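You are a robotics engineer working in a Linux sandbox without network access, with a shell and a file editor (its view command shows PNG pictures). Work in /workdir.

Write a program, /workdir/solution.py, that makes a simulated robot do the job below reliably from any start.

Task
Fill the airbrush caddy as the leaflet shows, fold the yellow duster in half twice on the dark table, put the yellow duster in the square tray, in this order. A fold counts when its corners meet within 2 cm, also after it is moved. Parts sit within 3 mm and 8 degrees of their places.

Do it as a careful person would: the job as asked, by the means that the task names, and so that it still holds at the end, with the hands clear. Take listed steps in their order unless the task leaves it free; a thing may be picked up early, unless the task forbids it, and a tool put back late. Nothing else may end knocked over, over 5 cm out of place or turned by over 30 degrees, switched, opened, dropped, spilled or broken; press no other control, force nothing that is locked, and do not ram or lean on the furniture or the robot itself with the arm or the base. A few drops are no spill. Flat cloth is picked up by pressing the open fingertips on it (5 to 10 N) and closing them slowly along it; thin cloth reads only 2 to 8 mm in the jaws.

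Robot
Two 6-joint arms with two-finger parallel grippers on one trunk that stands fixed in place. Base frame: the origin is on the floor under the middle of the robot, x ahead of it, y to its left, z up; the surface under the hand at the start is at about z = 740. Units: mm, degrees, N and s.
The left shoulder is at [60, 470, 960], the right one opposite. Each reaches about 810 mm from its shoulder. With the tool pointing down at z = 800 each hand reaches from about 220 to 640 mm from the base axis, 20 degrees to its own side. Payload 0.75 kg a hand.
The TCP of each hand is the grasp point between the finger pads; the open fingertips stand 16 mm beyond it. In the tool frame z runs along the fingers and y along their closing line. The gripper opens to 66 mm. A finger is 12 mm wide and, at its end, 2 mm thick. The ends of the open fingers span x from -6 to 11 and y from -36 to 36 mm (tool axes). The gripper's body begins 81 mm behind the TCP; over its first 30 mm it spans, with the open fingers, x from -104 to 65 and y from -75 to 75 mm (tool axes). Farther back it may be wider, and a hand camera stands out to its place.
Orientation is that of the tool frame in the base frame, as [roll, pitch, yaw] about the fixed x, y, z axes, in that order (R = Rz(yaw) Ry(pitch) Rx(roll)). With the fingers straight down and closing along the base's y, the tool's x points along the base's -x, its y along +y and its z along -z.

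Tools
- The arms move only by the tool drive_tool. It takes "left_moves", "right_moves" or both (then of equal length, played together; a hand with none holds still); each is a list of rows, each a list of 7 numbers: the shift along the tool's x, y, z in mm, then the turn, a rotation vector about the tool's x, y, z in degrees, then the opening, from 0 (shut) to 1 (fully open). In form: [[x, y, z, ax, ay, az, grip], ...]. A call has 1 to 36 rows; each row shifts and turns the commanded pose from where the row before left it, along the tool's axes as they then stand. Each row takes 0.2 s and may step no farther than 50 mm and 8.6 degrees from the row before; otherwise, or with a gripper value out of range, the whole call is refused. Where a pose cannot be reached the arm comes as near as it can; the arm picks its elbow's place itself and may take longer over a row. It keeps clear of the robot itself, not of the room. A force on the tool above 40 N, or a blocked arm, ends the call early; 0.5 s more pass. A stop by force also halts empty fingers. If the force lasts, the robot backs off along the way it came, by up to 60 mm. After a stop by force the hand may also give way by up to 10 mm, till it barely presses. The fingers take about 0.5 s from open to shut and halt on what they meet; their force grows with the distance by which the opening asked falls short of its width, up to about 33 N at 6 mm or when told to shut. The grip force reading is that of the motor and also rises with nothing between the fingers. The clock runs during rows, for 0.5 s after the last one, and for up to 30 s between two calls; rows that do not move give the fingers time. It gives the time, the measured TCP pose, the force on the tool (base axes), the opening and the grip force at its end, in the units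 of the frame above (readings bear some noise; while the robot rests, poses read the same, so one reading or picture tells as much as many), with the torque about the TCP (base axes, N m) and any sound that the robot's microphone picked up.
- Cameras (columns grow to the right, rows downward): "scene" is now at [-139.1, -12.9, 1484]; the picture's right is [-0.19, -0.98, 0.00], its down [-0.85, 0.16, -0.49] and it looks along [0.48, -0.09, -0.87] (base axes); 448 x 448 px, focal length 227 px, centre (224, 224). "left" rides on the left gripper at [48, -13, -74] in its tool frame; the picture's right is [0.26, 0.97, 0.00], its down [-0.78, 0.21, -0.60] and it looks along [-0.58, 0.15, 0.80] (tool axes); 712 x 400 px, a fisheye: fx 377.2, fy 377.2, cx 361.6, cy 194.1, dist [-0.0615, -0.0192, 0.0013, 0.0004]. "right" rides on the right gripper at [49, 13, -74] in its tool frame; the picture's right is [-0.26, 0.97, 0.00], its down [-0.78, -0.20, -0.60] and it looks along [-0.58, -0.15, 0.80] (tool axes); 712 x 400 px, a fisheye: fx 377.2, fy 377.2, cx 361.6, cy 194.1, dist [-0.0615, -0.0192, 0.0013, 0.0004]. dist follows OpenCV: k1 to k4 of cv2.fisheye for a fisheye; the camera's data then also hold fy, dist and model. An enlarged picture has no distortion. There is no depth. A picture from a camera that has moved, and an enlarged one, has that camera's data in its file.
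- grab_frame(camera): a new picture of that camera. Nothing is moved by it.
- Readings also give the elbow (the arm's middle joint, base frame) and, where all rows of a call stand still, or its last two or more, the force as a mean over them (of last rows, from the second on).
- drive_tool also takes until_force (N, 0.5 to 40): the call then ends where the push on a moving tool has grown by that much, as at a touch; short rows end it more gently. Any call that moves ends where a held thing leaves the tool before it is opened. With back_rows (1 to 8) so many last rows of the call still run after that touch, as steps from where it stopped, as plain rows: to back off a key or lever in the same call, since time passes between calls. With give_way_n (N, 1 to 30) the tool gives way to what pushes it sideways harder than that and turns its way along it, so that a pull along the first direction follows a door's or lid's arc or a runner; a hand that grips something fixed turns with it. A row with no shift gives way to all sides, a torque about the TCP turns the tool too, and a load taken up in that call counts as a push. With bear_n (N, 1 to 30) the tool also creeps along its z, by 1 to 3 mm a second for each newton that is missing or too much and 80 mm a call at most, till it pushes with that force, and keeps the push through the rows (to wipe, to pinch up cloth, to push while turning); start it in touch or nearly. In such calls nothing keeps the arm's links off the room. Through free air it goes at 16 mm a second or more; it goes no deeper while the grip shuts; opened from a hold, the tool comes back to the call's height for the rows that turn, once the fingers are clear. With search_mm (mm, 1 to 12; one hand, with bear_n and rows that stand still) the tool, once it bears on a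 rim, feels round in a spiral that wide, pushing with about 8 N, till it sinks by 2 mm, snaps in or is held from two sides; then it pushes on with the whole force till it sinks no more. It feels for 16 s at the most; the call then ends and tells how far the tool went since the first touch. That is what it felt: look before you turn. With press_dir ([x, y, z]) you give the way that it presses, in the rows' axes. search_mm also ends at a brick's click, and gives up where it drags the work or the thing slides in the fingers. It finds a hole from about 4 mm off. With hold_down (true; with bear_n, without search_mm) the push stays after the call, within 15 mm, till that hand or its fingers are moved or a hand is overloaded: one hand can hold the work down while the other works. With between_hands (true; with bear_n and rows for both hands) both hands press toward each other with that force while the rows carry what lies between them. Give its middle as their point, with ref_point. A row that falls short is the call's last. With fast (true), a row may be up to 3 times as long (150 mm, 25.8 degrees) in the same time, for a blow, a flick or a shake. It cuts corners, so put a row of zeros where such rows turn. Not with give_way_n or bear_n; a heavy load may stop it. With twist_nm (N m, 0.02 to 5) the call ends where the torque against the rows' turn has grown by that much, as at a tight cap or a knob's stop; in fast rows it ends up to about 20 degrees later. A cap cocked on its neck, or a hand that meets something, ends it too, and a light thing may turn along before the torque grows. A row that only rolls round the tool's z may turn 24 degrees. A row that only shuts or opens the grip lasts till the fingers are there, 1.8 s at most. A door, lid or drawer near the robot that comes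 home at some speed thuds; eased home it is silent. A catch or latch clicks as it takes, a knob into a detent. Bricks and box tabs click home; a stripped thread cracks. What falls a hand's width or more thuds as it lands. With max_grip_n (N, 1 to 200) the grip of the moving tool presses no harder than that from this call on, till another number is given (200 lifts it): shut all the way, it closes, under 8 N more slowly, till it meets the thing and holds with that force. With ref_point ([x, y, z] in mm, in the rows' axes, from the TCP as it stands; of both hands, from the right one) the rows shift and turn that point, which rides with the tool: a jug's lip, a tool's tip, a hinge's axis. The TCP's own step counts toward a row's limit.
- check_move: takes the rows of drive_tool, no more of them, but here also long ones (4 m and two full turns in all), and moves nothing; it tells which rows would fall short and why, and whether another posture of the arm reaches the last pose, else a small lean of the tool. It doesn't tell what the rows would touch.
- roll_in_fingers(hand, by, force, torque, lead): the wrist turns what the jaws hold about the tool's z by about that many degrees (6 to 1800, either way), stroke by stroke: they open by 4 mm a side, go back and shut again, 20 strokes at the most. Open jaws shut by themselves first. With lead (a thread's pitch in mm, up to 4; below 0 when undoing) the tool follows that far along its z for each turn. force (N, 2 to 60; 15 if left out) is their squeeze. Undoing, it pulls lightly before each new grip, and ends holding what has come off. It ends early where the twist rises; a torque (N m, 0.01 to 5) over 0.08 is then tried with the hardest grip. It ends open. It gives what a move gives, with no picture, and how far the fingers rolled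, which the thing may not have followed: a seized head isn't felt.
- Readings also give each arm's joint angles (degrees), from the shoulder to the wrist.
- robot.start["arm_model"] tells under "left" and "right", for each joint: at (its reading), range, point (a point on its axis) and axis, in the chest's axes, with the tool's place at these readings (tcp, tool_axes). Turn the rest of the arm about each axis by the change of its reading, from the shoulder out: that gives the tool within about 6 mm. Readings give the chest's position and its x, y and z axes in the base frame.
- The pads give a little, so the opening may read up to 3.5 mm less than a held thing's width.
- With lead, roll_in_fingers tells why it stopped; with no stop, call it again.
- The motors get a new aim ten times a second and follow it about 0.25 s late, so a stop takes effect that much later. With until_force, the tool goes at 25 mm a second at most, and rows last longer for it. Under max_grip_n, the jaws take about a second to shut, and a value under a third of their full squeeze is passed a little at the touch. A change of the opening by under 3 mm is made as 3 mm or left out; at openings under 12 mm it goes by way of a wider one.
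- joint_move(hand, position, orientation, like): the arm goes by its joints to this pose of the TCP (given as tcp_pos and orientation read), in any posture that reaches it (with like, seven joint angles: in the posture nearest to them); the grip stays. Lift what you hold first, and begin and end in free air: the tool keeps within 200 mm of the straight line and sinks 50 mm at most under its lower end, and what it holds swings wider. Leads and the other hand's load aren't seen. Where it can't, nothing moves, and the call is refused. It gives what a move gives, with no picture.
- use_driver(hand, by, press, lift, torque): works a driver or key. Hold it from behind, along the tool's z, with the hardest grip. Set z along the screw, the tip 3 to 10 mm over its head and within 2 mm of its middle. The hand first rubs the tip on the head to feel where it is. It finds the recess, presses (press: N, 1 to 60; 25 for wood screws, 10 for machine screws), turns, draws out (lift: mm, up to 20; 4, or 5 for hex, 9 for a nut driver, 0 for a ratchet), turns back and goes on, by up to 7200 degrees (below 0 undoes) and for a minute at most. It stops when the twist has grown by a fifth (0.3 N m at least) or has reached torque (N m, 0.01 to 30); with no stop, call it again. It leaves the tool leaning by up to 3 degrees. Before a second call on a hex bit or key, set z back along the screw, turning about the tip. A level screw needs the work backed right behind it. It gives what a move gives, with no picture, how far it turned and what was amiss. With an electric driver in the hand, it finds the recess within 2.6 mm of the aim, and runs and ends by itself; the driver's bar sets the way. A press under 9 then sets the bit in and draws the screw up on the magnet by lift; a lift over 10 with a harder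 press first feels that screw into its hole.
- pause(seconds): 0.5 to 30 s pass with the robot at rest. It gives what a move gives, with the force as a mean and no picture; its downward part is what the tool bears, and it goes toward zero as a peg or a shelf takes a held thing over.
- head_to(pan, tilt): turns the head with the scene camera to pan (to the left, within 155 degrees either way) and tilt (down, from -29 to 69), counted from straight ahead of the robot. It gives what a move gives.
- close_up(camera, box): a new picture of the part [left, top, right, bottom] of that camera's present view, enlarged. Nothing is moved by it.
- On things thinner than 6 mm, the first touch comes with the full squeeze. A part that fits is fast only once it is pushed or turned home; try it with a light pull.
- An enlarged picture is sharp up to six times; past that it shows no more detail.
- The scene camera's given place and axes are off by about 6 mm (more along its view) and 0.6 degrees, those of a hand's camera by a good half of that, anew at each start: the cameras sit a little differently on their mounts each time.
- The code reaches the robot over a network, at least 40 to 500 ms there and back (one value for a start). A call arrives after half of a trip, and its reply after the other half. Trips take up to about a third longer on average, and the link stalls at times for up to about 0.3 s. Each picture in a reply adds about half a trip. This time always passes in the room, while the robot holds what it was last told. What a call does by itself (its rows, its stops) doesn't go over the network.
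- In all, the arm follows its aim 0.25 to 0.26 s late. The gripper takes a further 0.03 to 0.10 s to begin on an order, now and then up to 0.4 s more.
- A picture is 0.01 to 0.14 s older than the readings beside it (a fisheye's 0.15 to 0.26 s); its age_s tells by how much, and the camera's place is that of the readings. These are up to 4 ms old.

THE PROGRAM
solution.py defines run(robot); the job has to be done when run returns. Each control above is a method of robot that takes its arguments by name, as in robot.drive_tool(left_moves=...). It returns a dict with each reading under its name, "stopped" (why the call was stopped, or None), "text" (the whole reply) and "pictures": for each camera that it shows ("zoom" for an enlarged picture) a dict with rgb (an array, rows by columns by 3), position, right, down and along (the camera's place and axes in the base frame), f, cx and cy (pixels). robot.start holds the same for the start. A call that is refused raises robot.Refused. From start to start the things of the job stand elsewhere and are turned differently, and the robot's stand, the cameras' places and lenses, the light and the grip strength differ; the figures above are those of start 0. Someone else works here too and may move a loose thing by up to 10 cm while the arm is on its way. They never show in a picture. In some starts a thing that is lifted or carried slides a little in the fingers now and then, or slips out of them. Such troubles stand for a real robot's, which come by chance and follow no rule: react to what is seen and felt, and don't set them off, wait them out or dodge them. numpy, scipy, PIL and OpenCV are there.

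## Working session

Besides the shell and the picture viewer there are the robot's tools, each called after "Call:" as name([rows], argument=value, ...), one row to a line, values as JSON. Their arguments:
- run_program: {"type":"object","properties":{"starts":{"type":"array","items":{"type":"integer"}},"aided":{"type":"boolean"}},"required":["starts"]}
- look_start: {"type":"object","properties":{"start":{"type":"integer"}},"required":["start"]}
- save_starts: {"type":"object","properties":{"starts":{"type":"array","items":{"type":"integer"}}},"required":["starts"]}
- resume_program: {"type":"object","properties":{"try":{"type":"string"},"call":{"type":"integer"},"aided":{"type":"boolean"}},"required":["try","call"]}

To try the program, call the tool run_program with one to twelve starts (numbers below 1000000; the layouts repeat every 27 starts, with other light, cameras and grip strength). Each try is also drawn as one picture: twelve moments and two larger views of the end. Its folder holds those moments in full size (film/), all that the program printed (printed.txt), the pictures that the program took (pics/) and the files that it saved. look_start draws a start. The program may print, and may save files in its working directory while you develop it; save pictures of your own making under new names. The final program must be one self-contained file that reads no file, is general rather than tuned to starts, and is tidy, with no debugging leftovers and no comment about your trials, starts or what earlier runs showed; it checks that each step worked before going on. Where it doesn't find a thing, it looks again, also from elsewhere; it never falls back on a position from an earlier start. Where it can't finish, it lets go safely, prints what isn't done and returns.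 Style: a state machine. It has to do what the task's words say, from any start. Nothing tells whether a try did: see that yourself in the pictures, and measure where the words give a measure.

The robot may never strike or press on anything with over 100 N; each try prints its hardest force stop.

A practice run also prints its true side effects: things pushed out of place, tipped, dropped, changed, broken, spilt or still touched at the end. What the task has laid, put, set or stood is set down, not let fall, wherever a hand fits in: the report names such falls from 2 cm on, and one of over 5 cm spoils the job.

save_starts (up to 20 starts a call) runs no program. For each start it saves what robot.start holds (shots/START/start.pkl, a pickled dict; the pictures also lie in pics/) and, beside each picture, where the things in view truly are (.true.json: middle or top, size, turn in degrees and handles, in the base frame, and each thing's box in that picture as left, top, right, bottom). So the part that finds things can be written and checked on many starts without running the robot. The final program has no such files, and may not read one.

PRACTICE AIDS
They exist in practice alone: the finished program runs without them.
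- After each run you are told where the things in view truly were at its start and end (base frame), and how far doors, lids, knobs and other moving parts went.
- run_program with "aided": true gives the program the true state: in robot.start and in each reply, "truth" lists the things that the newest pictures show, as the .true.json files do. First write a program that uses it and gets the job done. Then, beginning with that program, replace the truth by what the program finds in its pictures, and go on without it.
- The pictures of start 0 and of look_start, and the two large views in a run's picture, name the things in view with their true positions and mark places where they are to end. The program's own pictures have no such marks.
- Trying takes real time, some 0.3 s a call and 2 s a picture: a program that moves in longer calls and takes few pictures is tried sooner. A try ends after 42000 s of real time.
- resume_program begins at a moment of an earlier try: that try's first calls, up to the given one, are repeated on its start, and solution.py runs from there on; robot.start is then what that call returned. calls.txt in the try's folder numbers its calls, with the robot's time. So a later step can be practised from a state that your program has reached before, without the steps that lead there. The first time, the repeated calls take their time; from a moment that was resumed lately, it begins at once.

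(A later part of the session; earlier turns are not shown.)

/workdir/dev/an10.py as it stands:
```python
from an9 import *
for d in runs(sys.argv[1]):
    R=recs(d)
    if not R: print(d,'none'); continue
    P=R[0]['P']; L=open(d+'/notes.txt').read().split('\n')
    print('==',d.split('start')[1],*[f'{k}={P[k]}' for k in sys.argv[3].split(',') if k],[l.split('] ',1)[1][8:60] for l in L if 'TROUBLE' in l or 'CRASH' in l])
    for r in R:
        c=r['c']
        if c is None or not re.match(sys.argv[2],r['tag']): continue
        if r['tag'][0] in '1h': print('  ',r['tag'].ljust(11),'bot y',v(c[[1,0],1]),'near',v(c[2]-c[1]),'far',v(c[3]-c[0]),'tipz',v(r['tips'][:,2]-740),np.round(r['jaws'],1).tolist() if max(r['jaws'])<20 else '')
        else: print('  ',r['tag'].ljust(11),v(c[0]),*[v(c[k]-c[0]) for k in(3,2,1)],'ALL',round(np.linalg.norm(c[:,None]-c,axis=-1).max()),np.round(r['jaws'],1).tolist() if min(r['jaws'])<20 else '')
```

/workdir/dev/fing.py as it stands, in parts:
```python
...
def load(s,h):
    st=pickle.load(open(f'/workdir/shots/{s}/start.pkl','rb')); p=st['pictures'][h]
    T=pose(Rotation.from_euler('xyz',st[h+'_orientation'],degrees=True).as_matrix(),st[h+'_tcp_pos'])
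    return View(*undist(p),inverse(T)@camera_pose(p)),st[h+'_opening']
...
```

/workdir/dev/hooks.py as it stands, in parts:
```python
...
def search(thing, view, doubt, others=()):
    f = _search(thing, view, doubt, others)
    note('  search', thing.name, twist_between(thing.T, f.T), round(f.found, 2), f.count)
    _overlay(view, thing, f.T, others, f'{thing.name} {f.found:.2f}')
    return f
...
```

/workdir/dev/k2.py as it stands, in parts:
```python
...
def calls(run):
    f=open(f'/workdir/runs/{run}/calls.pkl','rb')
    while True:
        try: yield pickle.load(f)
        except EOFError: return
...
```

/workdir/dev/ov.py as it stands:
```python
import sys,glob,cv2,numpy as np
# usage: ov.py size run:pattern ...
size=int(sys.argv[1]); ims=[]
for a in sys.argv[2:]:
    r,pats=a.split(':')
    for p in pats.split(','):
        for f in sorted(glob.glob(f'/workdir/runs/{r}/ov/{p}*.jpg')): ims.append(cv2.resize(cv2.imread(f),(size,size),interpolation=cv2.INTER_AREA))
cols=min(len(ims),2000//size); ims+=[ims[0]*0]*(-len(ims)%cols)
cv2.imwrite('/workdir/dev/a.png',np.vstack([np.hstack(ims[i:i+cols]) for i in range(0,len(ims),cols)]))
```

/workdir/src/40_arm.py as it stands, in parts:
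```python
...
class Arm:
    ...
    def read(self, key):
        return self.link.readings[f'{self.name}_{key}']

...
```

```bash
cd /workdir; cat dev/drv/c5.py; for d in runs/017_start*; do echo "== $d $(grep -h '] P ' $d/notes.txt | cut -c1-200)"; grep -h "TRUTH\|CRASH\|TRIAL\|trial" $d/notes.txt | sed 's/.*TRUTH//' | cut -c1-130 | head -14; done | head -120
```

```text
def both(job, pinch, tag, hands=True):
    if hands: [handsnap(arm, tag) for arm in pinch.arms]
    snap(job, tag)
def true_corners(job):
    return np.array(truth_things(_last[0])['yellow duster']['own_corners'], float) + job.offset
def pinch_tests(job, tests):
    world, (left, right) = job.world, job.arms
    keep = dict(P); c = true_corners(job)
    for n, t in enumerate(tests):
        far_right, far_left, near_left, near_right = c
        span = (near_right + near_left - far_right - far_left) / 2
        pinch = Pinch(world, {left: -1, right: -1}, unit(span * (1, 1, 0))); line = unit(near_right + far_right - near_left - far_left)
        points = c.mean(0) + np.outer((-1, 1), line) * (130 - P['inset']) + np.outer(t['off'], pinch.ahead)
        P['force'] = t['force']; pinch.approach(points, t['opening'], near=n > 0); pinch.close(0, t['mode'])
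        try: pinch.lift(12)
        except Trouble: pass
        at = pinch.points; jaws = [arm.opening for arm in job.arms]; snap(job, 'test'); after = true_corners(job)
        pinch.undo(t['extra']); snap(job, 'undone'); again = true_corners(job)
        with open('pt.pkl', 'ab') as f: pickle.dump(dict(t, n=n, before=c, after=after, again=again, points=points, at=at, jaws=jaws, ahead=pinch.ahead), f)
        c = again
    P.update(keep)
def lay(job, pinch, ends, hang, drag, spread):
    a = pinch.ahead; ends = ends + unit(ends - ends.mean(0)) * spread / 2
    pinch.go(ends - a * (hang + drag - 20) + Z * (hang - 15), ends - a * drag * .6 + Z * 16, ends + Z * 5, pace=P['pace']); both(job, pinch, 'laid', False)
    pinch.let_go(P['stroke'])
def fold_one(job):
    world, cloth, (left, right) = job.world, job.world.duster, job.arms
    near_right, far_right, far_left, near_left = cloth.corners
    span = (near_right + near_left - far_right - far_left) / 2
    pinch = Pinch(world, {left: -1, right: -1}, unit(span))
    middle = cloth.corners.mean(0)
    line = unit(near_right + far_right - near_left - far_left)
    points = middle + np.outer((-1, 1), line) * (130 - P['inset'])
    hang = norm(span) / 2 - P['opening'] / 2
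    pinch.approach(points, P['opening']); pinch.close(); pinch.lift(14); both(job, pinch, 'eased', False)
    ahead = turn(Z * 90) @ pinch.ahead
    ends = np.array([middle[0] - 12, -62, TABLE_Z]) + (points - middle) @ turn(Z * 90).T
    wide = ends + unit(ends - ends.mean(0)) * P['spread'] / 2
    high = np.array([*points[:, :2].T, np.full(2, TABLE_Z + hang + 28)]).T
    pinch.go(high, wide - ahead * (hang + 35 + P['drag']) + Z * (hang + 28), turned=90); both(job, pinch, 'turned', False)
    lay(job, pinch, ends, hang, P['drag'], P['spread'])
def drape_two(job):
    world, cloth, (left, right) = job.world, job.world.duster, job.arms
    near_right, far_right, far_left, near_left = cloth.corners
    span = (near_right + near_left - far_right - far_left) / 2
    pinch = Pinch(world, {left: 1, right: -1}, unit(span)); middle = cloth.corners.mean(0)
    points = np.array([cloth.edge_near(middle, -pinch.across) + pinch.across * P['inset2'], cloth.edge_near(middle, pinch.across) - pinch.across * P['inset_c']])
    pinch.approach(points, P['opening2']); hang = norm(span) / 2 - P['opening2'] / 2
    if P['seed']:
        parts = []
        for k, arm in enumerate(job.arms):
            p = Pinch(world, {arm: pinch.sides[arm]}, pinch.ahead); p.opening, p.pressed, p.attitudes = pinch.opening, pinch.pressed[k:k + 1], pinch.attitudes[k:k + 1]; parts.append(p)
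        left.move(shifted(left.T, Z * 25), pace=.3)
        parts[1].close(); parts[1].lift(P['seed']); both(job, pinch, 'seeded', False)
        parts[0].close(); parts[0].lift(14)
    else:
        pinch.close(); pinch.lift(14)
    both(job, pinch, 'eased')
    points = points * (1, 1, 0) + Z * TABLE_Z; ends = points + pinch.ahead * (hang - 10)
    wide = ends + unit(ends - ends.mean(0)) * P['spread2'] / 2
    pinch.go(points + Z * hang * .7, wide - pinch.ahead * (hang + 35 + P['drag2']) + Z * (hang + 28)); both(job, pinch, 'risen', False)
    lay(job, pinch, ends, hang, P['drag2'], P['spread2'])
def stow(job):
    world, cloth, arm, tray = job.world, job.world.duster, job.arms[1], job.world.tray
    if P['stow'] == 'apex':
        at = cloth.corners[0]; out = unit(at - cloth.corners[2]); gap = 5
        way = max((tray.T[:3, :3] @ unit((x, y, 0)) for x in (1, -1) for y in (1, -1)), key=lambda d: d @ out); reach = 100 - P['opening3']
    else:
        out = unit(cloth.corners[0] + cloth.corners[3] - cloth.corners[1] - cloth.corners[2]); at = cloth.edge_near(cloth.corners.mean(0), out); gap = 8
        way = max((tray.T[:3, :3] @ d for d in (X, -X, Y, -Y)), key=lambda d: d @ (out if P['stow'] == 'hung' else -Y)); reach = 72 - P['opening3'] * .6
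    pinch = Pinch(world, {arm: -1}, out)
    pinch.approach((at + out * (gap - P['opening3'] / 2))[None], P['opening3'], P['tilt3']); both(job, pinch, 'before')
    pinch.close(P['plough3']); pinch.lift(14); both(job, pinch, 'eased')
    end = carry(tray.T, Z * Tray.FLOOR) + way * reach; turned = wrap(bearing(way) - bearing(out)); h = P['carry']
    pinch.go(pinch.points + Z * (h - 14), (end - way * 135 + Z * h)[None], turned=turned); _state['tray'] = 1; both(job, pinch, 'over tray', False)
    pinch.go((end - way * min(h - 10, 100) + Z * min(h - 10, 95))[None], (end + Z * 8)[None], pace=.3); both(job, pinch, 'laid', False)
    pinch.let_go(5)
BASE = dict(opening=38, inset=40, force=2, drag=40, spread=4, pace=.35, opening2=44, inset2=28, inset_c=14, seed=0, drag2=70, spread2=4, stow='apex', opening3=42, tilt3=10, plough3=1, carry=55)
VARIANTS = [dict(opening2=40), dict(opening2=48, stow='mid'), dict(opening2=56, stow='hung', carry=140, inset=30), dict(opening2=40, seed=25, stow='mid', carry=75, spread=10),
            dict(opening2=48, seed=25, carry=75, inset=30), dict(opening2=40, inset2=18, inset_c=20, stow='hung', carry=140, plough3=0, pace=.2), dict(opening2=48, inset2=18, inset_c=24, stow='mid', plough3=0, spread2=10),
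            dict(opening2=40, seed=45, inset2=20, spread=0, opening=40), dict(opening2=44, force=3.5, stow='mid', opening3=50, opening=36), dict(opening2=44, force=1, stow='hung', carry=140, opening3=50, inset=50),
            dict(opening2=36, seed=25, inset_c=20, stow='mid', opening3=36, pace=.55), dict(opening2=62, inset2=22, spread2=10, carry=75, opening3=50, spread=10)]
def run(robot):
    k = int(os.getcwd().split('start')[-1]) // 27
    P.update(BASE); P.update(VARIANTS[k - 1]); note('P', str(VARIANTS[k - 1])); g = np.random.default_rng(k)
    tests = [dict(opening=[32, 36, 40, 44][(k + n) % 4], mode=['steps', 'moving', 'limited', 'fast'][(k // 4 + n * 3 + k * (n > 1)) % 4], force=[1, 2, 3.5][(k + n // 2) % 3], off=g.choice([-7, -3.5, 0, 0, 3.5, 7], 2), extra=[2, 8][k % 2]) for n in range(4)]
    def sequence():
        job = clear_duster(robot); world = job.world; _job[0] = job; wall('cloth')
        world.tray = find_tray(cloth_look(job, 'flat')); save_job(job, 'flat')
        job.offset = (world.duster.corners.mean(0) - np.mean(truth_things(_last[0])['yellow duster']['own_corners'], 0)) * (1, 1, 0)
        quiet(lambda: pinch_tests(job, tests)); cloth_look(job, 'tested'); wall('tested')
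        fold_one(job); cloth_look(job, 'half'); save_job(job, 'half'); wall('half')
        drape_two(job); cloth_look(job, 'quarter'); save_job(job, 'quarter'); wall('quarter')
        stow(job); cloth_look(job, 'stowed'); wall('end')
    quiet(sequence)
== runs/017_start120 [0 0s] P {'opening2': 40, 'seed': 25, 'stow': 'mid', 'carry': 75, 'spread': 10}
 cleared [[555, -160, 741], [559, 101, 741], [296, 108, 741], [292, -153, 741]] 1.0 742.0 pairs 263.09 263.09 all 372.7
 flat [[555, -160, 741], [559, 101, 741], [296, 108, 741], [292, -153, 741]] 1.0 742.0 pairs 263.09 263.09 all 372.7
 test [[533, -161, 741], [541, 99, 741], [309, 107, 741], [303, -153, 741]] 0.91 768.0 pairs 230.14 232.14 all 349.28
 undone [[542, -164, 741], [549, 96, 741], [293, 94, 741], [315, -165, 741]] 0.96 760.0 pairs 227.0 256.01 all 358.56
 test [[512, -171, 741], [533, 88, 741], [314, 111, 741], [312, -149, 741]] 0.83 766.0 pairs 201.21 220.2 all 344.57
 undone [[534, -165, 741], [541, 95, 741], [309, 112, 741], [296, -147, 741]] 0.93 765.0 pairs 238.68 232.62 all 356.87
 test [[523, -159, 741], [516, 101, 741], [326, 111, 741], [305, -145, 741]] 0.8 774.0 pairs 218.45 190.26 all 334.23
 undone [[533, -158, 741], [520, 102, 741], [326, 115, 741], [286, -140, 741]] 0.87 769.0 pairs 247.66 194.44 all 342.6
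 test [[513, -154, 741], [496, 105, 741], [335, 114, 741], [306, -144, 741]] 0.73 785.0 pairs 207.24 161.25 all 321.73
 undone [[531, -160, 741], [520, 100, 741], [314, 110, 741], [287, -147, 741]] 0.88 766.0 pairs 244.35 206.24 all 346.39
 tested [[531, -160, 741], [520, 100, 741], [314, 110, 741], [287, -147, 741]] 0.88 766.0 pairs 244.35 206.24 all 346.39
 eased [[514, -155, 741], [503, 105, 741], [326, 110, 741], [311, -146, 741]] 0.76 775.0 pairs 203.2 177.07 all 324.91
 turned [[517, 160, 771], [280, 117, 773], [275, 110, 766], [529, 128, 752]] 0.12 889.0 pairs 39.1 11.09 all 255.02
 laid [[529, 40, 743], [268, 34, 743], [265, 32, 742], [520, 52, 741]] 0.43 773.0 pairs 15.13 3.74 all 264.12
== runs/017_start147 [0 0s] P {'opening2': 48, 'seed': 25, 'carry': 75, 'inset': 30}
 cleared [[556, -159, 741], [559, 101, 741], [296, 108, 741], [293, -153, 741]] 1.0 742.0 pairs 263.07 263.09 all 372.68
 flat [[556, -159, 741], [559, 101, 741], [296, 108, 741], [293, -153, 741]] 1.0 742.0 pairs 263.07 263.09 all 372.68
 test [[535, -165, 741], [546, 96, 741], [315, 112, 741], [309, -148, 741]] 0.91 758.0 pairs 226.64 231.55 all 353.74
 undone [[556, -159, 741], [551, 101, 741], [303, 107, 741], [299, -151, 741]] 0.99 749.0 pairs 257.12 248.07 all 367.1
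 test [[522, -178, 741], [556, 81, 741], [297, 97, 741], [313, -162, 741]] 0.93 761.0 pairs 209.61 259.49 all 355.32
 undone [[544, -151, 741], [522, 108, 741], [271, 97, 741], [290, -161, 741]] 1.0 749.0 pairs 254.2 251.24 all 368.83
 test [[520, -150, 743], [505, 110, 741], [290, 105, 741], [306, -154, 741]] 0.84 772.0 pairs 214.05 215.06 all 343.41
 undone [[529, -145, 741], [510, 115, 741], [265, 104, 741], [280, -155, 741]] 0.99 753.0 pairs 249.2 245.25 all 362.9
 test [[522, -135, 741], [491, 124, 741], [276, 109, 741], [294, -150, 741]] 0.88 762.0 pairs 228.49 215.52 all 346.49
 undone [[525, -128, 741], [498, 129, 741], [246, 108, 741], [275, -149, 741]] 1.0 752.0 pairs 250.88 252.87 all 365.43
 tested [[525, -128, 741], [498, 129, 741], [246, 108, 741], [275, -149, 741]] 1.0 752.0 pairs 250.88 252.87 all 365.43
 eased [[513, -131, 741], [489, 128, 741], [272, 117, 741], [286, -142, 741]] 0.89 763.0 pairs 227.27 217.28 all 345.81
 turned [[474, 142, 758], [218, 144, 756], [207, 115, 776], [463, 134, 754]] 0.13 885.0 pairs 14.18 36.91 all 268.96
 laid [[480, 82, 743], [226, 69, 726], [225, 46, 716], [471, 75, 741]] 0.48 759.0 pairs 11.58 25.1 all 258.94
== runs/017_start174 [0 0s] P {'opening2': 40, 'inset2': 18, 'inset_c': 20, 'stow': 'hung', 'carry': 140, 'plough3': 0, 'pace': 0.2}
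 cleared [[555, -160, 741], [559, 100, 741], [296, 107, 741], [292, -153, 741]] 1.0 742.0 pairs 263.09 263.09 all 371.98
 flat [[555, -160, 741], [559, 100, 741], [296, 107, 741], [292, -153, 741]] 1.0 742.0 pairs 263.09 263.09 all 371.98
 test [[538, -159, 741], [545, 101, 741], [312, 109, 741], [307, -150, 741]] 0.92 761.0 pairs 231.18 233.14 all 350.57
 undone [[555, -160, 741], [565, 100, 741], [305, 112, 741], [297, -148, 741]] 1.0 746.0 pairs 258.28 260.28 all 369.44
 test [[532, -160, 741], [547, 100, 741], [314, 105, 741], [317, -154, 741]] 0.89 763.0 pairs 215.08 233.05 all 343.15
 undone [[551, -157, 741], [556, 103, 741], [298, 108, 741], [295, -150, 741]] 1.0 747.0 pairs 256.1 258.05 all 366.38
 test [[537, -153, 741], [534, 107, 741], [310, 110, 741], [305, -149, 741]] 0.91 769.0 pairs 232.03 224.02 all 347.42
 undone [[553, -154, 741], [545, 107, 741], [294, 106, 741], [294, -153, 741]] 1.0 753.0 pairs 259.0 251.0 all 366.99
 test [[541, -152, 741], [532, 108, 741], [302, 104, 741], [311, -154, 741]] 0.91 767.0 pairs 230.01 230.03 all 350.22
 undone [[551, -153, 741], [543, 107, 741], [289, 106, 741], [291, -154, 741]] 1.0 752.0 pairs 260.0 254.0 all 368.41
 tested [[551, -153, 741], [543, 107, 741], [289, 106, 741], [291, -154, 741]] 1.0 752.0 pairs 260.0 254.0 all 368.41
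 eased [[535, -154, 741], [529, 106, 741], [312, 111, 741], [302, -148, 741]] 0.9 766.0 pairs 233.08 217.06 all 346.34
 turned [[539, 119, 761], [279, 117, 759], [274, 106, 765], [532, 111, 761]] 0.1 889.0 pairs 10.63 13.49 all 265.35
 laid [[534, 58, 743], [274, 44, 741], [269, 22, 741], [527, 50, 741]] 0.48 772.0 pairs 10.82 22.56 all 267.44
== runs/017_start201 [0 0s] P {'opening2': 48, 'inset2': 18, 'inset_c': 24, 'stow': 'mid', 'plough3': 0, 'spread2': 10}
 cleared [[555, -160, 741], [559, 100, 741], [296, 107, 741], [292, -153, 741]] 1.0 742.0 pairs 263.09 263.09 all 371.98
 flat [[555, -160, 741], [559, 100, 741], [296, 107, 741], [292, -153, 741]] 1.0 742.0 pairs 263.09 263.09 all 371.98
 test [[539, -159, 741], [544, 102, 741], [311, 110, 741], [306, -150, 741]] 0.93 761.0 pairs 233.17 233.14 all 352.63
 undone [[562, -157, 741], [564, 103, 741], [304, 108, 741], [303, -152, 741]] 1.0 746.0 pairs 259.05 260.05 all 369.85
 test [[547, -154, 741], [539, 106, 741], [324, 114, 741], [314, -145, 741]] 0.89 765.0 pairs 233.17 215.15 all 348.64
 undone [[555, -161, 741], [558, 98, 741], [305, 111, 741], [295, -148, 741]] 1.0 750.0 pairs 260.32 253.33 all 369.44
 test [[537, -161, 741], [540, 98, 741], [311, 108, 741], [304, -150, 741]] 0.9 763.0 pairs 233.26 229.22 all 351.34
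 undone [[555, -153, 741], [542, 106, 741], [288, 102, 741], [299, -156, 741]] 1.0 751.0 pairs 256.02 254.03 all 369.21
 test [[522, -128, 741], [487, 127, 741], [275, 110, 741], [313, -147, 741]] 0.83 773.0 pairs 209.86 212.68 all 343.01
 undone [[541, -116, 741], [503, 139, 741], [251, 111, 741], [301, -145, 741]] 0.97 753.0 pairs 241.75 253.55 all 368.28
 tested [[541, -116, 741], [503, 139, 741], [251, 111, 741], [301, -145, 741]] 0.97 753.0 pairs 241.75 253.55 all 368.28
 eased [[515, -122, 741], [496, 137, 741], [264, 117, 741], [309, -138, 741]] 0.86 766.0 pairs 206.62 232.86 all 346.59
 turned [[500, 142, 791], [245, 125, 753], [236, 118, 758], [469, 137, 755]] 0.13 890.0 pairs 47.77 12.45 all 267.13
 laid [[508, 54, 741], [249, 57, 741], [227, 30, 740], [470, 79, 741]] 0.48 765.0 pairs 45.49 34.84 all 282.02
== runs/017_start228 [0 0s] P {'opening2': 40, 'seed': 45, 'inset2': 20, 'spread': 0, 'opening': 40}
 cleared [[555, -160, 741], [559, 100, 741], [296, 107, 741], [292, -153, 741]] 1.0 742.0 pairs 263.09 263.09 all 371.98
 flat [[555, -160, 741], [559, 100, 741], [296, 107, 741], [292, -153, 741]] 1.0 742.0 pairs 263.09 263.09 all 371.98
 test [[525, -164, 741], [537, 96, 741], [304, 105, 741], [303, -155, 741]] 0.89 765.0 pairs 222.18 233.17 all 348.14
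 undone [[541, -165, 741], [552, 94, 741], [290, 101, 741], [297, -159, 741]] 1.0 751.0 pairs 244.07 262.09 all 365.73
 test [[513, -171, 741], [539, 88, 741], [303, 101, 741], [310, -159, 741]] 0.87 763.0 pairs 203.35 236.36 all 343.63
 undone [[536, -169, 741], [555, 90, 741], [294, 104, 741], [290, -155, 741]] 1.0 749.0 pairs 246.4 261.38 all 364.82
 test [[520, -169, 741], [543, 90, 741], [307, 101, 741], [311, -159, 741]] 0.88 762.0 pairs 209.24 236.26 all 343.9
 undone [[541, -165, 741], [555, 94, 741], [294, 105, 741], [291, -155, 741]] 1.0 748.0 pairs 250.2 261.23 all 365.94
 test [[508, -172, 741], [539, 87, 741], [319, 107, 741], [317, -152, 741]] 0.82 770.0 pairs 192.04 220.91 all 336.99
 undone [[533, -169, 741], [551, 90, 741], [296, 105, 741], [294, -154, 741]] 0.99 754.0 pairs 239.47 255.44 all 362.28
 tested [[533, -169, 741], [551, 90, 741], [296, 105, 741], [294, -154, 741]] 0.99 754.0 pairs 239.47 255.44 all 362.28
 eased [[513, -177, 741], [538, 82, 741], [314, 97, 741], [326, -161, 741]] 0.82 770.0 pairs 187.68 224.5 all 338.64
 turned [[558, 102, 779], [304, 134, 755], [295, 118, 756], [530, 109, 768]] 0.15 890.0 pairs 30.89 18.38 all 264.49
 laid [[552, 24, 741], [294, 62, 741], [289, 50, 741], [542, -2, 741]] 0.45 766.0 pairs 27.86 13.0 all 264.28
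== runs/017_start255 [0 0s] P {'opening2': 44, 'force': 3.5, 'stow': 'mid', 'opening3': 50, 'opening': 36}
 cleared [[555, -160, 741], [559, 101, 741], [296, 108, 741], [292, -153, 741]] 1.0 742.0 pairs 263.09 263.09 all 372.7
 flat [[555, -160, 741], [559, 101, 741], [296, 108, 741], [292, -153, 741]] 1.0 742.0 pairs 263.09 263.09 all 372.7
 test [[533, -161, 741], [540, 99, 741], [305, 107, 741], [300, -152, 741]] 0.92 763.0 pairs 233.17 235.14 all 351.86
 undone [[551, -156, 741], [551, 103, 741], [291, 107, 741], [292, -153, 741]] 1.0 747.0 pairs 259.02 260.03 all 369.82
 test [[531, -160, 741], [532, 100, 741], [310, 105, 741], [312, -154, 741]] 0.87 766.0 pairs 219.08 222.06 all 345.06
 undone [[555, -153, 741], [537, 107, 741], [288, 99, 741], [296, -159, 741]] 1.0 753.0 pairs 259.07 249.13 all 367.14
 test [[529, -152, 741], [517, 108, 741], [315, 107, 741], [310, -153, 741]] 0.83 776.0 pairs 219.0 202.0 all 335.97
 undone [[548, -153, 741], [539, 105, 741], [286, 102, 741], [290, -157, 741]] 1.0 749.0 pairs 258.03 253.02 all 365.61
 test [[534, -153, 741], [522, 107, 741], [292, 97, 741], [307, -162, 741]] 0.92 764.0 pairs 227.18 230.22 all 347.94
 undone [[539, -154, 741], [530, 107, 741], [273, 89, 741], [306, -168, 741]] 0.98 754.0 pairs 233.42 257.63 all 360.28
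 tested [[539, -154, 741], [530, 107, 741], [273, 89, 741], [306, -168, 741]] 0.98 754.0 pairs 233.42 257.63 all 360.28
 eased [[521, -156, 741], [518, 103, 741], [282, 88, 741], [323, -169, 741]] 0.87 775.0 pairs 198.43 236.48 all 341.55
 turned [[523, 123, 776], [265, 122, 748], [260, 106, 754], [516, 121, 772]] 0.12 890.0 pairs 8.31 17.8 all 264.47
 laid [[524, 53, 743], [263, 52, 741], [259, 32, 741], [518, 47, 741]] 0.46 773.0 pairs 8.72 20.4 all 265.84
== runs/017_start282 [0 0s] P {'opening2': 44, 'force': 1, 'stow': 'hung', 'carry': 140, 'opening3': 50, 'inset': 50}
 cleared [[555, -160, 741], [559, 100, 741], [296, 107, 741], [292, -153, 741]] 1.0 742.0 pairs 263.09 263.09 all 371.98
 flat [[555, -160, 741], [559, 100, 741], [296, 107, 741], [292, -153, 741]] 1.0 742.0 pairs 263.09 263.09 all 371.98
 test [[533, -159, 741], [536, 102, 741], [304, 108, 741], [298, -152, 741]] 0.91 765.0 pairs 235.1 232.08 all 351.75
 undone [[547, -164, 741], [555, 96, 741], [298, 108, 741], [289, -152, 741]] 1.0 749.0 pairs 258.28 257.28 all 368.76
 test [[513, -169, 741], [529, 91, 741], [324, 107, 741], [310, -152, 741]] 0.81 778.0 pairs 203.71 205.62 all 334.51
 undone [[543, -164, 741], [534, 97, 741], [312, 109, 741], [286, -150, 741]] 0.95 767.0 pairs 257.38 222.32 all 357.62
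 test [[530, -163, 741], [516, 98, 741], [316, 103, 741], [312, -157, 741]] 0.84 771.0 pairs 218.08 200.06 all 341.4
 undone [[543, -165, 741], [533, 96, 741], [297, 102, 741], [285, -156, 741]] 0.99 761.0 pairs 258.16 236.08 all 363.05
 test [[527, -144, 741], [489, 112, 741], [284, 102, 741], [301, -155, 741]] 0.84 777.0 pairs 226.27 205.24 all 345.78
 undone [[531, -147, 741], [504, 111, 741], [253, 81, 741], [299, -175, 741]] 0.95 764.0 pairs 233.68 252.79 all 359.54
 tested [[531, -147, 741], [504, 111, 741], [253, 81, 741], [299, -175, 741]] 0.95 764.0 pairs 233.68 252.79 all 359.54
 eased [[491, -159, 741], [494, 98, 741], [272, 91, 741], [302, -167, 741]] 0.81 779.0 pairs 189.17 222.11 all 332.36
 turned [[495, 147, 804], [255, 109, 756], [235, 104, 757], [478, 120, 762]] 0.15 896.0 pairs 52.74 20.64 all 267.69
 laid [[503, 46, 741], [247, 45, 742], [243, 37, 741], [488, 52, 741]] 0.44 772.0 pairs 16.16 9.0 all 260.16
== runs/017_start309 [0 0s] P {'opening2': 36, 'seed': 25, 'inset_c': 20, 'stow': 'mid', 'opening3': 36, 'pace': 0.55}
 cleared [[555, -160, 741], [559, 100, 741], [296, 107, 741], [292, -153, 741]] 1.0 742.0 pairs 263.09 263.09 all 371.98
 flat [[555, -160, 741], [559, 100, 741], [296, 107, 741], [292, -153, 741]] 1.0 742.0 pairs 263.09 263.09 all 371.98
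 test [[536, -157, 741], [532, 103, 741], [303, 103, 741], [305, -157, 741]] 0.9 759.0 pairs 231.0 229.0 all 349.13
 undone [[558, -151, 741], [532, 107, 741], [284, 94, 741], [304, -165, 741]] 1.0 752.0 pairs 254.39 248.34 all 367.56
 test [[517, -152, 741], [502, 108, 741], [272, 92, 741], [310, -165, 741]] 0.87 770.0 pairs 207.41 230.56 all 345.78
 undone [[538, -140, 741], [512, 119, 741], [257, 90, 741], [303, -165, 741]] 0.98 752.0 pairs 236.33 256.64 all 363.13
 test [[514, -143, 741], [489, 111, 741], [269, 99, 741], [304, -159, 741]] 0.85 778.0 pairs 210.61 220.33 all 344.37
 undone [[532, -141, 741], [506, 113, 741], [253, 89, 741], [299, -167, 741]] 0.95 753.0 pairs 234.45 254.14 all 361.58
 test [[509, -150, 741], [490, 105, 741], [253, 75, 741], [325, -174, 741]] 0.84 775.0 pairs 185.56 238.89 all 340.82
 undone [[533, -147, 741], [505, 107, 741], [251, 77, 741], [305, -176, 741]] 0.95 757.0 pairs 229.84 255.77 all 360.14
 tested [[533, -147, 741], [505, 107, 741], [251, 77, 741], [305, -176, 741]] 0.95 757.0 pairs 229.84 255.77 all 360.14
 eased [[518, -140, 741], [479, 114, 741], [274, 85, 741], [322, -169, 741]] 0.8 774.0 pairs 198.13 207.04 all 331.91
 turned [[477, 139, 768], [247, 124, 757], [239, 120, 762], [467, 132, 763]] 0.15 891.0 pairs 13.19 10.25 all 238.83
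 laid [[480, 75, 743], [226, 38, 735], [226, 24, 727], [474, 70, 741]] 0.45 769.0 pairs 8.06 16.12 all 259.56
```

```bash
cd /workdir/dev; cat > an12.py <<'E'
import glob,re,numpy as np,ast,sys
for d in sorted(glob.glob('/workdir/runs/01[67]_start*')):
    L=open(d+'/notes.txt').read().split('\n')
    P=[l for l in L if '] P ' in l][0].split('] P ')[1]
    if '016' in d.split('/')[-1][:3] and 'drape' not in P: continue
    print('==',d.split('/')[-1],P,[l[-80:] for l in L if 'CRASH' in l or 'Trouble' in l][-1:])
    on=False
    for l in L:
        m=re.search(r'TRUTH (\w[\w ]*) (\[\[.*\]\]) (\S+) (\S+)',l)
        if not m: continue
        if m[1]=='half': on=True
        if not on: continue
        c=np.array(ast.literal_eval(m[2]))
        print('  ',m[1].ljust(9),c[0],c[1],'p03',c[3]-c[0],'p12',c[2]-c[1],'mid',((c[1]+c[2]-c[0]-c[3])/2).astype(int),m[3],m[4])
        if m[1]=='quarter': break
    print('   ',[l.split('] ')[1][:150] for l in L if ' closed [' in l][-3:-1])
E
python an12.py | cut -c1-260; python - <<'E'
import pickle
f=open('/workdir/runs/021_start984/calls.pkl','rb')
last=None
try:
    while 1:
        c=pickle.load(f); t=c[2].get('truth')
        if t:
            for x in (t['things'] if isinstance(t,dict) else t):
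                if x['name']=='yellow duster': last=x
except EOFError: pass
print(last)
E
tail -30 /workdir/runs/021_start984/printed.txt | cut -c1-400
```

```text
== 016_start201 {'two': 'drape_two', 'opening2': 56, 'force': 1.3, 'opening': 54} []
   half      [558  33 742] [302  85 743] p03 [-9 19 -1] p12 [-10   3  -1] mid [-256   44    1] 0.52 764.0
   eased     [534  31 741] [326  80 743] p03 [-12  26   0] p12 [-5  9 -1] mid [-204   40    1] 0.43 774.0
   risen     [493  33 746] [456  56 760] p03 [-14  24   8] p12 [ 5  9 -6] mid [-27  15   7] 0.1 880.0
   laid      [452  38 741] [414  55 741] p03 [-12  29   1] p12 [16  6  0] mid [-24   5   0] 0.26 774.0
   quarter   [452  37 741] [415  54 741] p03 [-12  29   1] p12 [15  6  0] mid [-23   5   0] 0.27 773.0
    ['closed [435.79  36.14 739.42  -0.9    1.3    7.4    2.6   14.7 ', 'closed [431.29  41.49 740.25   0.1   -2.4    1.3    3.4   18.7 ']
== 016_start228 {'two': 'drape_two', 'opening2': 50, 'seed': 30, 'inset2': 28, 'inset': 40, 'carry': 150} []
   half      [545  70 742] [284  72 741] p03 [-5 -8 -1] p12 [ -4 -11   0] mid [-260    0    0] 0.53 754.0
   seeded    [538  45 742] [284  48 742] p03 [-6 -7 -1] p12 [ -3 -10  -1] mid [-252    1    0] 0.47 784.0
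   eased     [514  66 742] [318  74 742] p03 [-3 -9 -1] p12 [-10  -6  -1] mid [-199    9    0] 0.41 787.0
   risen     [471  73 759] [426  79 778] p03 [  0 -10  -3] p12 [  2  -5 -18] mid [-44   8  11] 0.13 886.0
   laid      [428  70 742] [400  77 741] p03 [ -1 -10   2] p12 [26 -6  0] mid [-14   9  -2] 0.24 776.0
   quarter   [434  65 742] [405  75 741] p03 [-2 -9  1] p12 [26 -8  0] mid [-15  10  -1] 0.27 766.0
    ['closed [412.67 -43.57 742.25  -0.6    0.5   12.2    8.8   16.1 ]', 'closed [412.87  46.56 742.54   1.3   -1.7   11.4    3.8   26.7 ]']
== 016_start255 {'two': 'drape_two', 'opening2': 60, 'seed': 50, 'inset2': 35, 'opening': 46, 'inset': 40, 'opening3': 46} []
   half      [547  65 741] [293  80 741] p03 [-42 -42   0] p12 [-23 -29   0] mid [-244   21    0] 0.53 760.0
   seeded    [547  24 741] [294  43 741] p03 [-58 -14   0] p12 [-16 -34   0] mid [-232    9    0] 0.46 800.0
   eased     [514  50 741] [320  57 741] p03 [-44 -32   0] p12 [-24 -33   0] mid [-184    6    0] 0.39 803.0
   risen     [491  69 761] [457  59 770] p03 [-32 -25   8] p12 [-15  -6 -29] mid [-25   0  -9] 0.16 884.0
   laid      [432  68 742] [413  45 741] p03 [-20 -25   6] p12 [9 7 0] mid [-4 -7 -4] 0.22 778.0
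   quarter   [437  66 741] [416  44 741] p03 [-25 -26   7] p12 [8 7 0] mid [-4 -5 -3] 0.24 769.0
    ['closed [416.45 -47.33 742.95   0.6   -0.4   11.2    4.9    6.3 ]', 'closed [414.73  32.86 741.26  -1.6    2.7   11.4    6.8   24.2 ]']
== 017_start120 {'opening2': 40, 'seed': 25, 'stow': 'mid', 'carry': 75, 'spread': 10} []
   half      [528  49 743] [269  31 743] p03 [-6  7 -2] p12 [-2  1 -2] mid [-257  -21    0] 0.52 762.0
   seeded    [522  27 743] [267   8 743] p03 [-1  8 -2] p12 [-2  3 -2] mid [-255  -21    0] 0.47 770.0
   eased     [498  53 743] [282  26 743] p03 [-10   3  -2] p12 [-4  2 -2] mid [-213  -27    0] 0.44 773.0
   risen     [513  53 767] [484  30 770] p03 [-21 -10  -5] p12 [ 9  5 -7] mid [-14 -15   2] 0.12 893.0
   laid      [378  61 742] [356   3 741] p03 [ 2 -5 -1] p12 [32 25  0] mid [ -7 -43   0] 0.26 767.0
   quarter   [358  67 742] [340   8 741] p03 [ 3 -6 -1] p12 [29 26  0] mid [ -5 -43   0] 0.28 769.0
    ['closed [399.35 -67.6  742.27   2.1    0.5    9.9    2.    22.9 ]', 'closed [395.38  21.04 740.99   0.9   -0.3   10.9    7.    14.2 ]']
== 017_start147 {'opening2': 48, 'seed': 25, 'carry': 75, 'inset': 30} ['he readings are from after the stop); the commanded pose is now the measured one']
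    ['closed [401.34  67.69 739.06  -0.5   -2.3   16.6    2.1   26.5 ', 'closed [390.57  72.86 739.11   0.9   -1.9   17.8    2.7    7.5 ']
== 017_start174 {'opening2': 40, 'inset2': 18, 'inset_c': 20, 'stow': 'hung', 'carry': 140, 'plough3': 0, 'pace': 0.2} []
   half      [534  59 743] [275  48 741] p03 [-7 -9 -2] p12 [ -6 -22   0] mid [-258  -17   -1] 0.52 762.0
   eased     [506  61 742] [289  52 741] p03 [ -3 -11  -1] p12 [-10 -22   0] mid [-220  -14    0] 0.46 760.0
   risen     [538  62 772] [503  76 770] p03 [ -7 -12   0] p12 [  4 -26 -21] mid [-29   7 -12] 0.09 889.0
   laid      [418  57 748] [402  74 741] p03 [ -2 -12  -3] p12 [ 28 -25   0] mid [-1 10 -5] 0.27 763.0
   quarter   [424  54 746] [410  73 741] p03 [ -3 -10  -1] p12 [ 26 -26   0] mid [ 0 11 -4] 0.3 764.0
    ['closed [411.61  70.62 739.76   0.6   -0.1   10.3    2.3   15.7 ', 'closed [403.48  35.46 742.27  -1.     3.    10.4    2.7   33.1 ']
== 017_start201 {'opening2': 48, 'inset2': 18, 'inset_c': 24, 'stow': 'mid', 'plough3': 0, 'spread2': 10} []
   half      [513  50 741] [252  58 741] p03 [-35  24   0] p12 [-25 -29  -1] mid [-256  -18    0] 0.54 756.0
   eased     [493  46 741] [277  62 741] p03 [-29  25   0] p12 [-30 -35   0] mid [-216  -14    0] 0.45 770.0
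   risen     [475  52 762] [449  98 805] p03 [-6 38 26] p12 [  6 -33 -42] mid [-20  10   9] 0.1 904.0
   laid      [392  36 742] [340  66 741] p03 [-28  24  -1] p12 [ 48 -38   0] mid [-14  -1   0] 0.26 772.0
   quarter   [397  49 742] [341  67 741] p03 [-33  17  -1] p12 [ 53 -30   0] mid [-13  -5   0] 0.28 772.0
    ['closed [394.01  63.33 738.71   0.    -0.7   13.2    1.9   28.  ', 'closed [375.82  27.41 740.95   0.5   -0.4   10.7    5.     7.4 ']
== 017_start228 {'opening2': 40, 'seed': 45, 'inset2': 20, 'spread': 0, 'opening': 40} ['<run_path>.Trouble: the pinch is empty']
   half      [554  28 741] [297  70 741] p03 [-10 -29   0] p12 [ -5 -12   0] mid [-254   50    0] 0.52 759.0
   seeded    [535 -16 742] [290  31 741] p03 [-4 -8 -1] p12 [ -3 -12   0] mid [-244   45    0] 0.4 794.0
    ['closed [423.59  56.11 739.62   1.8   -2.1   10.5    1.9   27.3 ', 'closed [407.36 -62.52 742.58  -0.7    0.4   12.5    2.2   27.  ]']
== 017_start255 {'opening2': 44, 'force': 3.5, 'stow': 'mid', 'opening3': 50, 'opening': 36} []
   half      [523  56 743] [263  52 741] p03 [-5 -6 -2] p12 [ -5 -19   0] mid [-260  -10   -1] 0.52 755.0
   eased     [508  49 742] [275  44 741] p03 [-3 -8 -1] p12 [ -4 -13   0] mid [-233   -7    0] 0.46 764.0
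   risen     [521  67 770] [488  70 771] p03 [-12 -12  -3] p12 [  8 -12 -13] mid [-23   3  -4] 0.09 891.0
   laid      [414  45 743] [386  55 741] p03 [-2 -8 -1] p12 [ 26 -22   0] mid [-14   3  -1] 0.25 767.0
   quarter   [413  52 744] [385  60 741] p03 [  0 -10  -2] p12 [ 27 -20   0] mid [-14   3  -2] 0.26 767.0
    ['closed [404.02  56.09 738.97   2.1   -3.6   14.     2.    25.1 ', 'closed [391.9   19.21 741.77   2.3   -3.1   13.1    3.8    4.2 ']
== 017_start282 {'opening2': 44, 'force': 1, 'stow': 'hung', 'carry': 140, 'opening3': 50, 'inset': 50} []
   half      [516  36 743] [257  47 741] p03 [-10  -6  -2] p12 [-5 -9  1] mid [-256    9    0] 0.47 778.0
   eased     [481  49 743] [267  34 741] p03 [ 1 -8 -2] p12 [ -8 -12   1] mid [-218  -17    0] 0.39 772.0
   risen     [512  59 793] [466  52 771] p03 [ 0 -6 -3] p12 [ 22 -16 -14] mid [-35 -12 -27] 0.12 897.0
   laid      [381  49 744] [373  48 741] p03 [ 2 -7 -1] p12 [ 32 -24   0] mid [ 7 -9 -2] 0.24 774.0
   quarter   [369  55 743] [357  51 741] p03 [ 0 -8 -1] p12 [ 34 -22   0] mid [  5 -11  -1] 0.26 772.0
    ['closed [391.88  37.33 739.81  -2.2    1.     9.7    2.1   33.  ', 'closed [388.24  10.62 742.23   1.1   -1.4    7.3    2.9   33.2 ']
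== 017_start309 {'opening2': 36, 'seed': 25, 'inset_c': 20, 'stow': 'mid', 'opening3': 36, 'pace': 0.55} ['<run_path>.Trouble: the pinch is empty']
   half      [487  71 743] [228  47 740] p03 [-7 -5 -2] p12 [ -2 -15  -9] mid [-256  -29   -6] 0.52 754.0
   seeded    [485  51 743] [231  28 741] p03 [-6 -4 -2] p12 [ -2 -15  -1] mid [-252  -28   -1] 0.47 774.0
   eased     [469  63 743] [250  43 741] p03 [-3 -7 -2] p12 [-10 -20   0] mid [-222  -26   -1] 0.44 777.0
   risen     [459  82 773] [437  86 790] p03 [ 0 -6 -2] p12 [ 11 -17 -18] mid [-16  -1   9] 0.09 902.0
   laid      [365  64 743] [342  63 741] p03 [ 0 -9 -1] p12 [ 22 -19   0] mid [-12  -6  -1] 0.25 762.0
   quarter   [369  65 743] [345  64 741] p03 [ 0 -9 -1] p12 [ 23 -19   0] mid [-12  -6  -1] 0.27 761.0
    ['closed [372.62 -65.89 742.01   1.2    1.    13.2    3.2   25.6 ]', 'closed [366.32  10.17 740.57   0.    -1.3   11.3    4.5    6.1 ]']
== 017_start336 {'opening2': 62, 'inset2': 22, 'spread2': 10, 'carry': 75, 'opening3': 50, 'spread': 10} []
   half      [530  56 742] [271  40 749] p03 [-2 -8 -1] p12 [-1  6 -6] mid [-258   -9    4] 0.5 764.0
   eased     [507  56 742] [302  49 743] p03 [-1 -9 -1] p12 [ 0 -4 -2] mid [-204   -4    0] 0.41 775.0
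   risen     [526  60 761] [504  46 757] p03 [-12  -9  -3] p12 [ 3  0 -2] mid [-14  -9  -3] 0.09 883.0
   laid      [419  59 741] [392  46 741] p03 [ -3 -10   0] p12 [ 21 -14   0] mid [-15 -15   0] 0.24 775.0
   quarter   [416  58 741] [389  45 741] p03 [ -3 -10   0] p12 [ 21 -14   0] mid [-15 -15   0] 0.26 775.0
    ['closed [417.3   67.74 739.66  -0.4    1.5   10.3    2.1   19.1 ', 'closed [408.91  33.3  742.39  -2.1    1.7    9.8    4.7   14.3 ']
== 017_start39 {'opening2': 40} []
   half      [534  60 743] [274  72 742] p03 [-9 -5 -2] p12 [ -7 -22   1] mid [-259    3    0] 0.53 756.0
   eased     [520  60 742] [289  68 742] p03 [  3 -12  -1] p12 [-20 -27   1] mid [-242    0    1] 0.49 765.0
   risen     [529  70 764] [517  63 767] p03 [  1 -70 -23] p12 [ -73 -152  -25] mid [-49 -48   2] 0.15 891.0
   laid      [418  68 741] [402  56 741] p03 [ 44 -90   0] p12 [  48 -163    0] mid [-14 -48   0] 0.39 773.0
   quarter   [417  72 741] [405  57 741] p03 [ 48 -92   0] p12 [  49 -162    0] mid [-11 -50   0] 0.4 765.0
    ['closed [427.36  55.38 739.13   0.8   -2.9   13.9    1.9   26.4 ', 'closed [411.74  29.21 740.6   -2.1    2.3   11.7    1.9   31.  ']
== 017_start66 {'opening2': 48, 'stow': 'mid'} []
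   half      [494  65 743] [237  38 738] p03 [-9 -9 -2] p12 [ -9 -21   2] mid [-257  -33   -3] 0.53 757.0
   eased     [465  68 741] [247  38 741] p03 [ -1 -11   0] p12 [ -7 -21   1] mid [-221  -35    0] 0.45 769.0
   risen     [479  85 777] [460  65 759] p03 [  1 -16  -7] p12 [  3 -20 -13] mid [-18 -22 -21] 0.09 891.0
   laid      [368  64 742] [369  54 743] p03 [  3 -14   1] p12 [ 25 -25  -2] mid [ 12 -15   0] 0.27 765.0
   quarter   [371  66 742] [369  57 742] p03 [  0 -13   1] p12 [ 26 -25  -1] mid [ 11 -15  -1] 0.29 761.0
    ['closed [374.74  94.52 739.9    3.2   -2.4   13.7    8.9    8.5 ', 'closed [369.18  27.   741.73   1.    -3.4   13.     8.6   22.6 ']
== 017_start93 {'opening2': 56, 'stow': 'hung', 'carry': 140, 'inset': 30} ['<run_path>.Trouble: the hands do not reach the duster']
   half      [561  18 741] [309  82 741] p03 [-17  21   0] p12 [-24 -21   1] mid [-255   43    0] 0.54 765.0
   eased     [535  32 741] [336  85 741] p03 [-15  12   0] p12 [-39 -25   1] mid [-211   34    0] 0.45 770.0
   risen     [555  33 767] [540  46 771] p03 [-6 12 13] p12 [-32 -31 -30] mid [-28  -8 -17] 0.12 891.0
   laid      [445  50 743] [435  47 741] p03 [-14   8   0] p12 [ 26 -52   0] mid [ 10 -33  -2] 0.29 765.0
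   quarter   [446  48 744] [436  45 741] p03 [-14   8  -1] p12 [ 26 -52   0] mid [ 10 -33  -2] 0.31 767.0
    ['closed [420.2   70.38 738.53   4.    -5.1   12.1    2.    28.9 ', 'closed [438.38  70.44 738.55   2.2   -4.6   10.1    2.    22.5 ']
{'name': 'yellow duster', 'centre': [426.0, -70.0, 746.0], 'corners': [[368.0, -4.0, 755.0], [374.0, -137.0, 746.0], [499.0, -125.0, 749.0], [493.0, -7.0, 752.0]], 'top_z': 768.0, 'own_corners': [[486.0, -13.0, 741.0], [483.0, -7.0, 747.0], [493.0, -7.0, 752.0], [480.0, -15.0, 743.0]], 'lies_open': 0.29}
```

```bash
cd /workdir/dev; python an10.py 020 'half$|quarter|stowed|rumpled|2 held|2 laid|2 taken' tilt,opening,inset,gap | cut -c1-200; ls ../runs/021_start984/ov | grep _c_ | tr '\n' ' '
```

```text
== 48 tilt=(0, 1, 4, 0, 8) opening=(0, 38, 40, 0, 44) inset=(0, 13, 18, 0, 0) gap=5 ['the hands do not reach the duster', 'the move was stopped: a pose was not reached']
   half        bot y (-42,-62) near (3,11,0) far (-3,6,12) tipz (299,299) 
   quarter     (523,-62,741) (-3,6,12) (-256,28,0) (-258,19,0) ALL 259 
   stowed      (524,-377,762) (-6,-9,4) (-220,81,-13) (-220,82,-17) ALL 235 
== 75 tilt=(0, 1, 4, 0, 8) opening=(0, 32, 34, 0, 44) inset=(0, 13, 18, 0, 0) gap=5 ['a pose is out of reach', 'the hands do not reach the duster', '^^^^^^^^^^^']
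== 102 tilt=(0, 1, 4, 0, 8) opening=(0, 38, 40, 0, 44) inset=(0, 13, 18, 0, 0) gap=5 ['a pose is out of reach', 'the move was stopped: stopped in row 18 (left hand):']
== 129 tilt=(0, 1, 4, 0, 8) opening=(0, 32, 34, 0, 44) inset=(0, 13, 18, 0, 0) gap=5 ['fill the fingers do not get round the large colour c', 'the hands do not reach the duster', 'the hands do not rea
   half        bot y (-49,-54) near (5,8,0) far (-4,-1,14) tipz (301,302) 
   quarter     (517,-54,741) (-4,-1,14) (-255,13,0) (-260,5,0) ALL 260 
   stowed      (537,-345,766) (-13,3,14) (-241,-12,-22) (-241,-10,-25) ALL 242 
== 156 tilt=(0, 1, 4, 0, 8) opening=(0, 38, 40, 0, 44) inset=(0, 13, 18, 0, 0) gap=5 ['the hands do not reach the duster', '^^^^^^^^^^^']
   half        bot y (-41,-55) near (7,6,2) far (-2,-2,12) tipz (299,301) 
== 183 tilt=(0, 1, 4, 0, 8) opening=(0, 32, 34, 0, 44) inset=(0, 13, 18, 0, 0) gap=5 []
   half        bot y (-45,-44) near (-8,1,7) far (-12,9,13) tipz (301,301) 
   2 held      (523,-51,741) (-11,9,13) (-242,9,19) (-249,-13,7) ALL 249 [2.2, 2.6]
   2 laid      (461,-44,741) (-12,10,11) (-31,2,17) (-78,-89,25) ALL 121 [2.2, 2.6]
   quarter     (458,-43,741) (-12,10,12) (9,-1,11) (-74,-89,20) ALL 121 
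   stowed      (477,-349,745) (-10,9,13) (10,-5,11) (-84,-84,18) ALL 123 
== 210 tilt=(0, 1, 4, 0, 8) opening=(0, 38, 40, 0, 44) inset=(0, 13, 18, 0, 0) gap=5 ['the move was stopped: a pose was not reached', 'the move was stopped: a pose was not reached', 'ost recent call l
== 237 tilt=(0, 1, 4, 0, 8) opening=(0, 32, 34, 0, 44) inset=(0, 13, 18, 0, 0) gap=5 ['a pose is out of reach', ', in look_over']
== 264 tilt=(0, 1, 4, 0, 8) opening=(0, 38, 40, 0, 44) inset=(0, 13, 18, 0, 0) gap=5 ['the move was stopped: a pose was not reached', 'the duster is not in the fingers', 'the move was stopped: a pose 
   half        bot y (-59,-54) near (0,-27,9) far (-7,-43,3) tipz (298,298) 
   quarter     (509,-54,741) (-7,-43,3) (-259,-32,8) (-259,-5,-1) ALL 261 
   stowed      (524,-362,757) (-7,9,3) (-223,73,-5) (-222,66,-16) ALL 235 
== 291 tilt=(0, 1, 4, 0, 8) opening=(0, 32, 34, 0, 44) inset=(0, 13, 18, 0, 0) gap=5 []
   half        bot y (-39,-42) near (2,9,8) far (-2,-2,13) tipz (301,300) 
   2 held      (519,-41,741) (-2,-1,13) (-234,6,30) (-231,-1,14) ALL 236 [4.3, 2.7]
   2 laid      (471,-33,741) (-2,1,12) (-39,14,31) (-37,4,13) ALL 52 [4.1, 2.7]
   quarter     (473,-35,741) (0,4,3) (-1,20,9) (-11,12,15) ALL 22 
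   stowed      (459,-341,745) (-2,4,3) (-3,20,8) (-13,6,15) ALL 22 
== 318 tilt=(0, 1, 4, 0, 8) opening=(0, 38, 40, 0, 44) inset=(0, 13, 18, 0, 0) gap=5 ['a pose is out of reach', 'the move was stopped: a pose was not reached']
   half        bot y (-85,-32) near (-13,-9,18) far (-4,0,14) tipz (299,297) 
   2 held      (296,-43,754) (1,6,6) (-15,-47,47) (-5,-47,25) ALL 69 [2.2, 2.8]
   2 laid      (244,-105,751) (77,95,14) (136,5,14) (119,15,10) ALL 137 [2.2, 2.5]
   quarter     (277,-118,752) (13,86,1) (141,34,3) (120,31,3) ALL 145 
   stowed      (349,-460,754) (25,80,4) (132,18,-4) (110,20,5) ALL 133 
== 345 tilt=(0, 1, 4, 0, 8) opening=(0, 32, 34, 0, 44) inset=(0, 13, 18, 0, 0) gap=5 ['the duster is not in the fingers', 'the hands do not reach the duster', '^^^^^^^^^^^']
   half        bot y (-32,-39) near (3,18,3) far (-5,10,11) tipz (298,297) 
092_026_c_cleared.jpg 117_035_c_flat.jpg 120_037_c_1_edge.jpg 121_038_c_1_edge.jpg 125_039_c_1_before.jpg 129_040_c_1_held.jpg 130_041_c_1_held.jpg 133_042_c_1_turned.jpg 135_043_c_1_half_down.jpg 136_044_c_1_corner.jpg 137_045_c_1_corner.jpg 139_046_c_1_corner.jpg 140_047_c_1_corner.jpg 144_048_c_1_at_66.jpg 146_049_c_1_at_40.jpg 147_050_c_1_corner.jpg 148_051_c_1_corner.jpg 152_052_c_1_laid.jpg 153_053_c_1_laid.jpg 156_054_c_1_opened.jpg 157_055_c_1_opened.jpg 161_056_c_1_stroked.jpg 162_057_c_1_stroked.jpg 164_058_c_1_smoothed.jpg 165_059_c_1_smoothed.jpg 177_060_c_half.jpg 180_061_c_2_edge.jpg 181_062_c_2_edge.jpg 185_063_c_2_before.jpg 189_064_c_2_held.jpg 190_065_c_2_held.jpg 193_066_c_2_opened.jpg 194_067_c_2_opened.jpg 196_068_c_2_trouble.jpg 209_069_c_again.jpg 212_070_c_2_edge.jpg 213_071_c_2_edge.jpg 217_072_c_2_before.jpg 223_073_c_2_held.jpg 224_074_c_2_held.jpg 227_075_c_2_opened.jpg 228_076_c_2_opened.jpg 230_077_c_2_trouble.jpg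 246_078_c_again.jpg 249_079_c_2_edge.jpg 250_080_c_2_edge.jpg 254_081_c_2_before.jpg 260_082_c_2_held.jpg 261_083_c_2_held.jpg 263_084_c_2_risen.jpg 264_085_c_2_corner.jpg 265_086_c_2_corner.jpg 267_087_c_2_corner.jpg 268_088_c_2_corner.jpg 272_089_c_2_at_66.jpg 274_090_c_2_at_40.jpg 275_091_c_2_corner.jpg 276_092_c_2_corner.jpg 279_093_c_2_laid.jpg 280_094_c_2_laid.jpg 283_095_c_2_opened.jpg 284_096_c_2_opened.jpg 288_097_c_2_stroked.jpg 289_098_c_2_stroked.jpg 291_099_c_2_smoothed.jpg 292_100_c_2_smoothed.jpg 294_101_c_2_trouble.jpg 310_102_c_again.jpg 
```

```bash
cd /workdir/dev; python ov.py 400 021_start984:125,129,152,156,164,177,180,185,189,190,254,260,261,263,279,280,283,291,292,310
```

```text
(no output)
```

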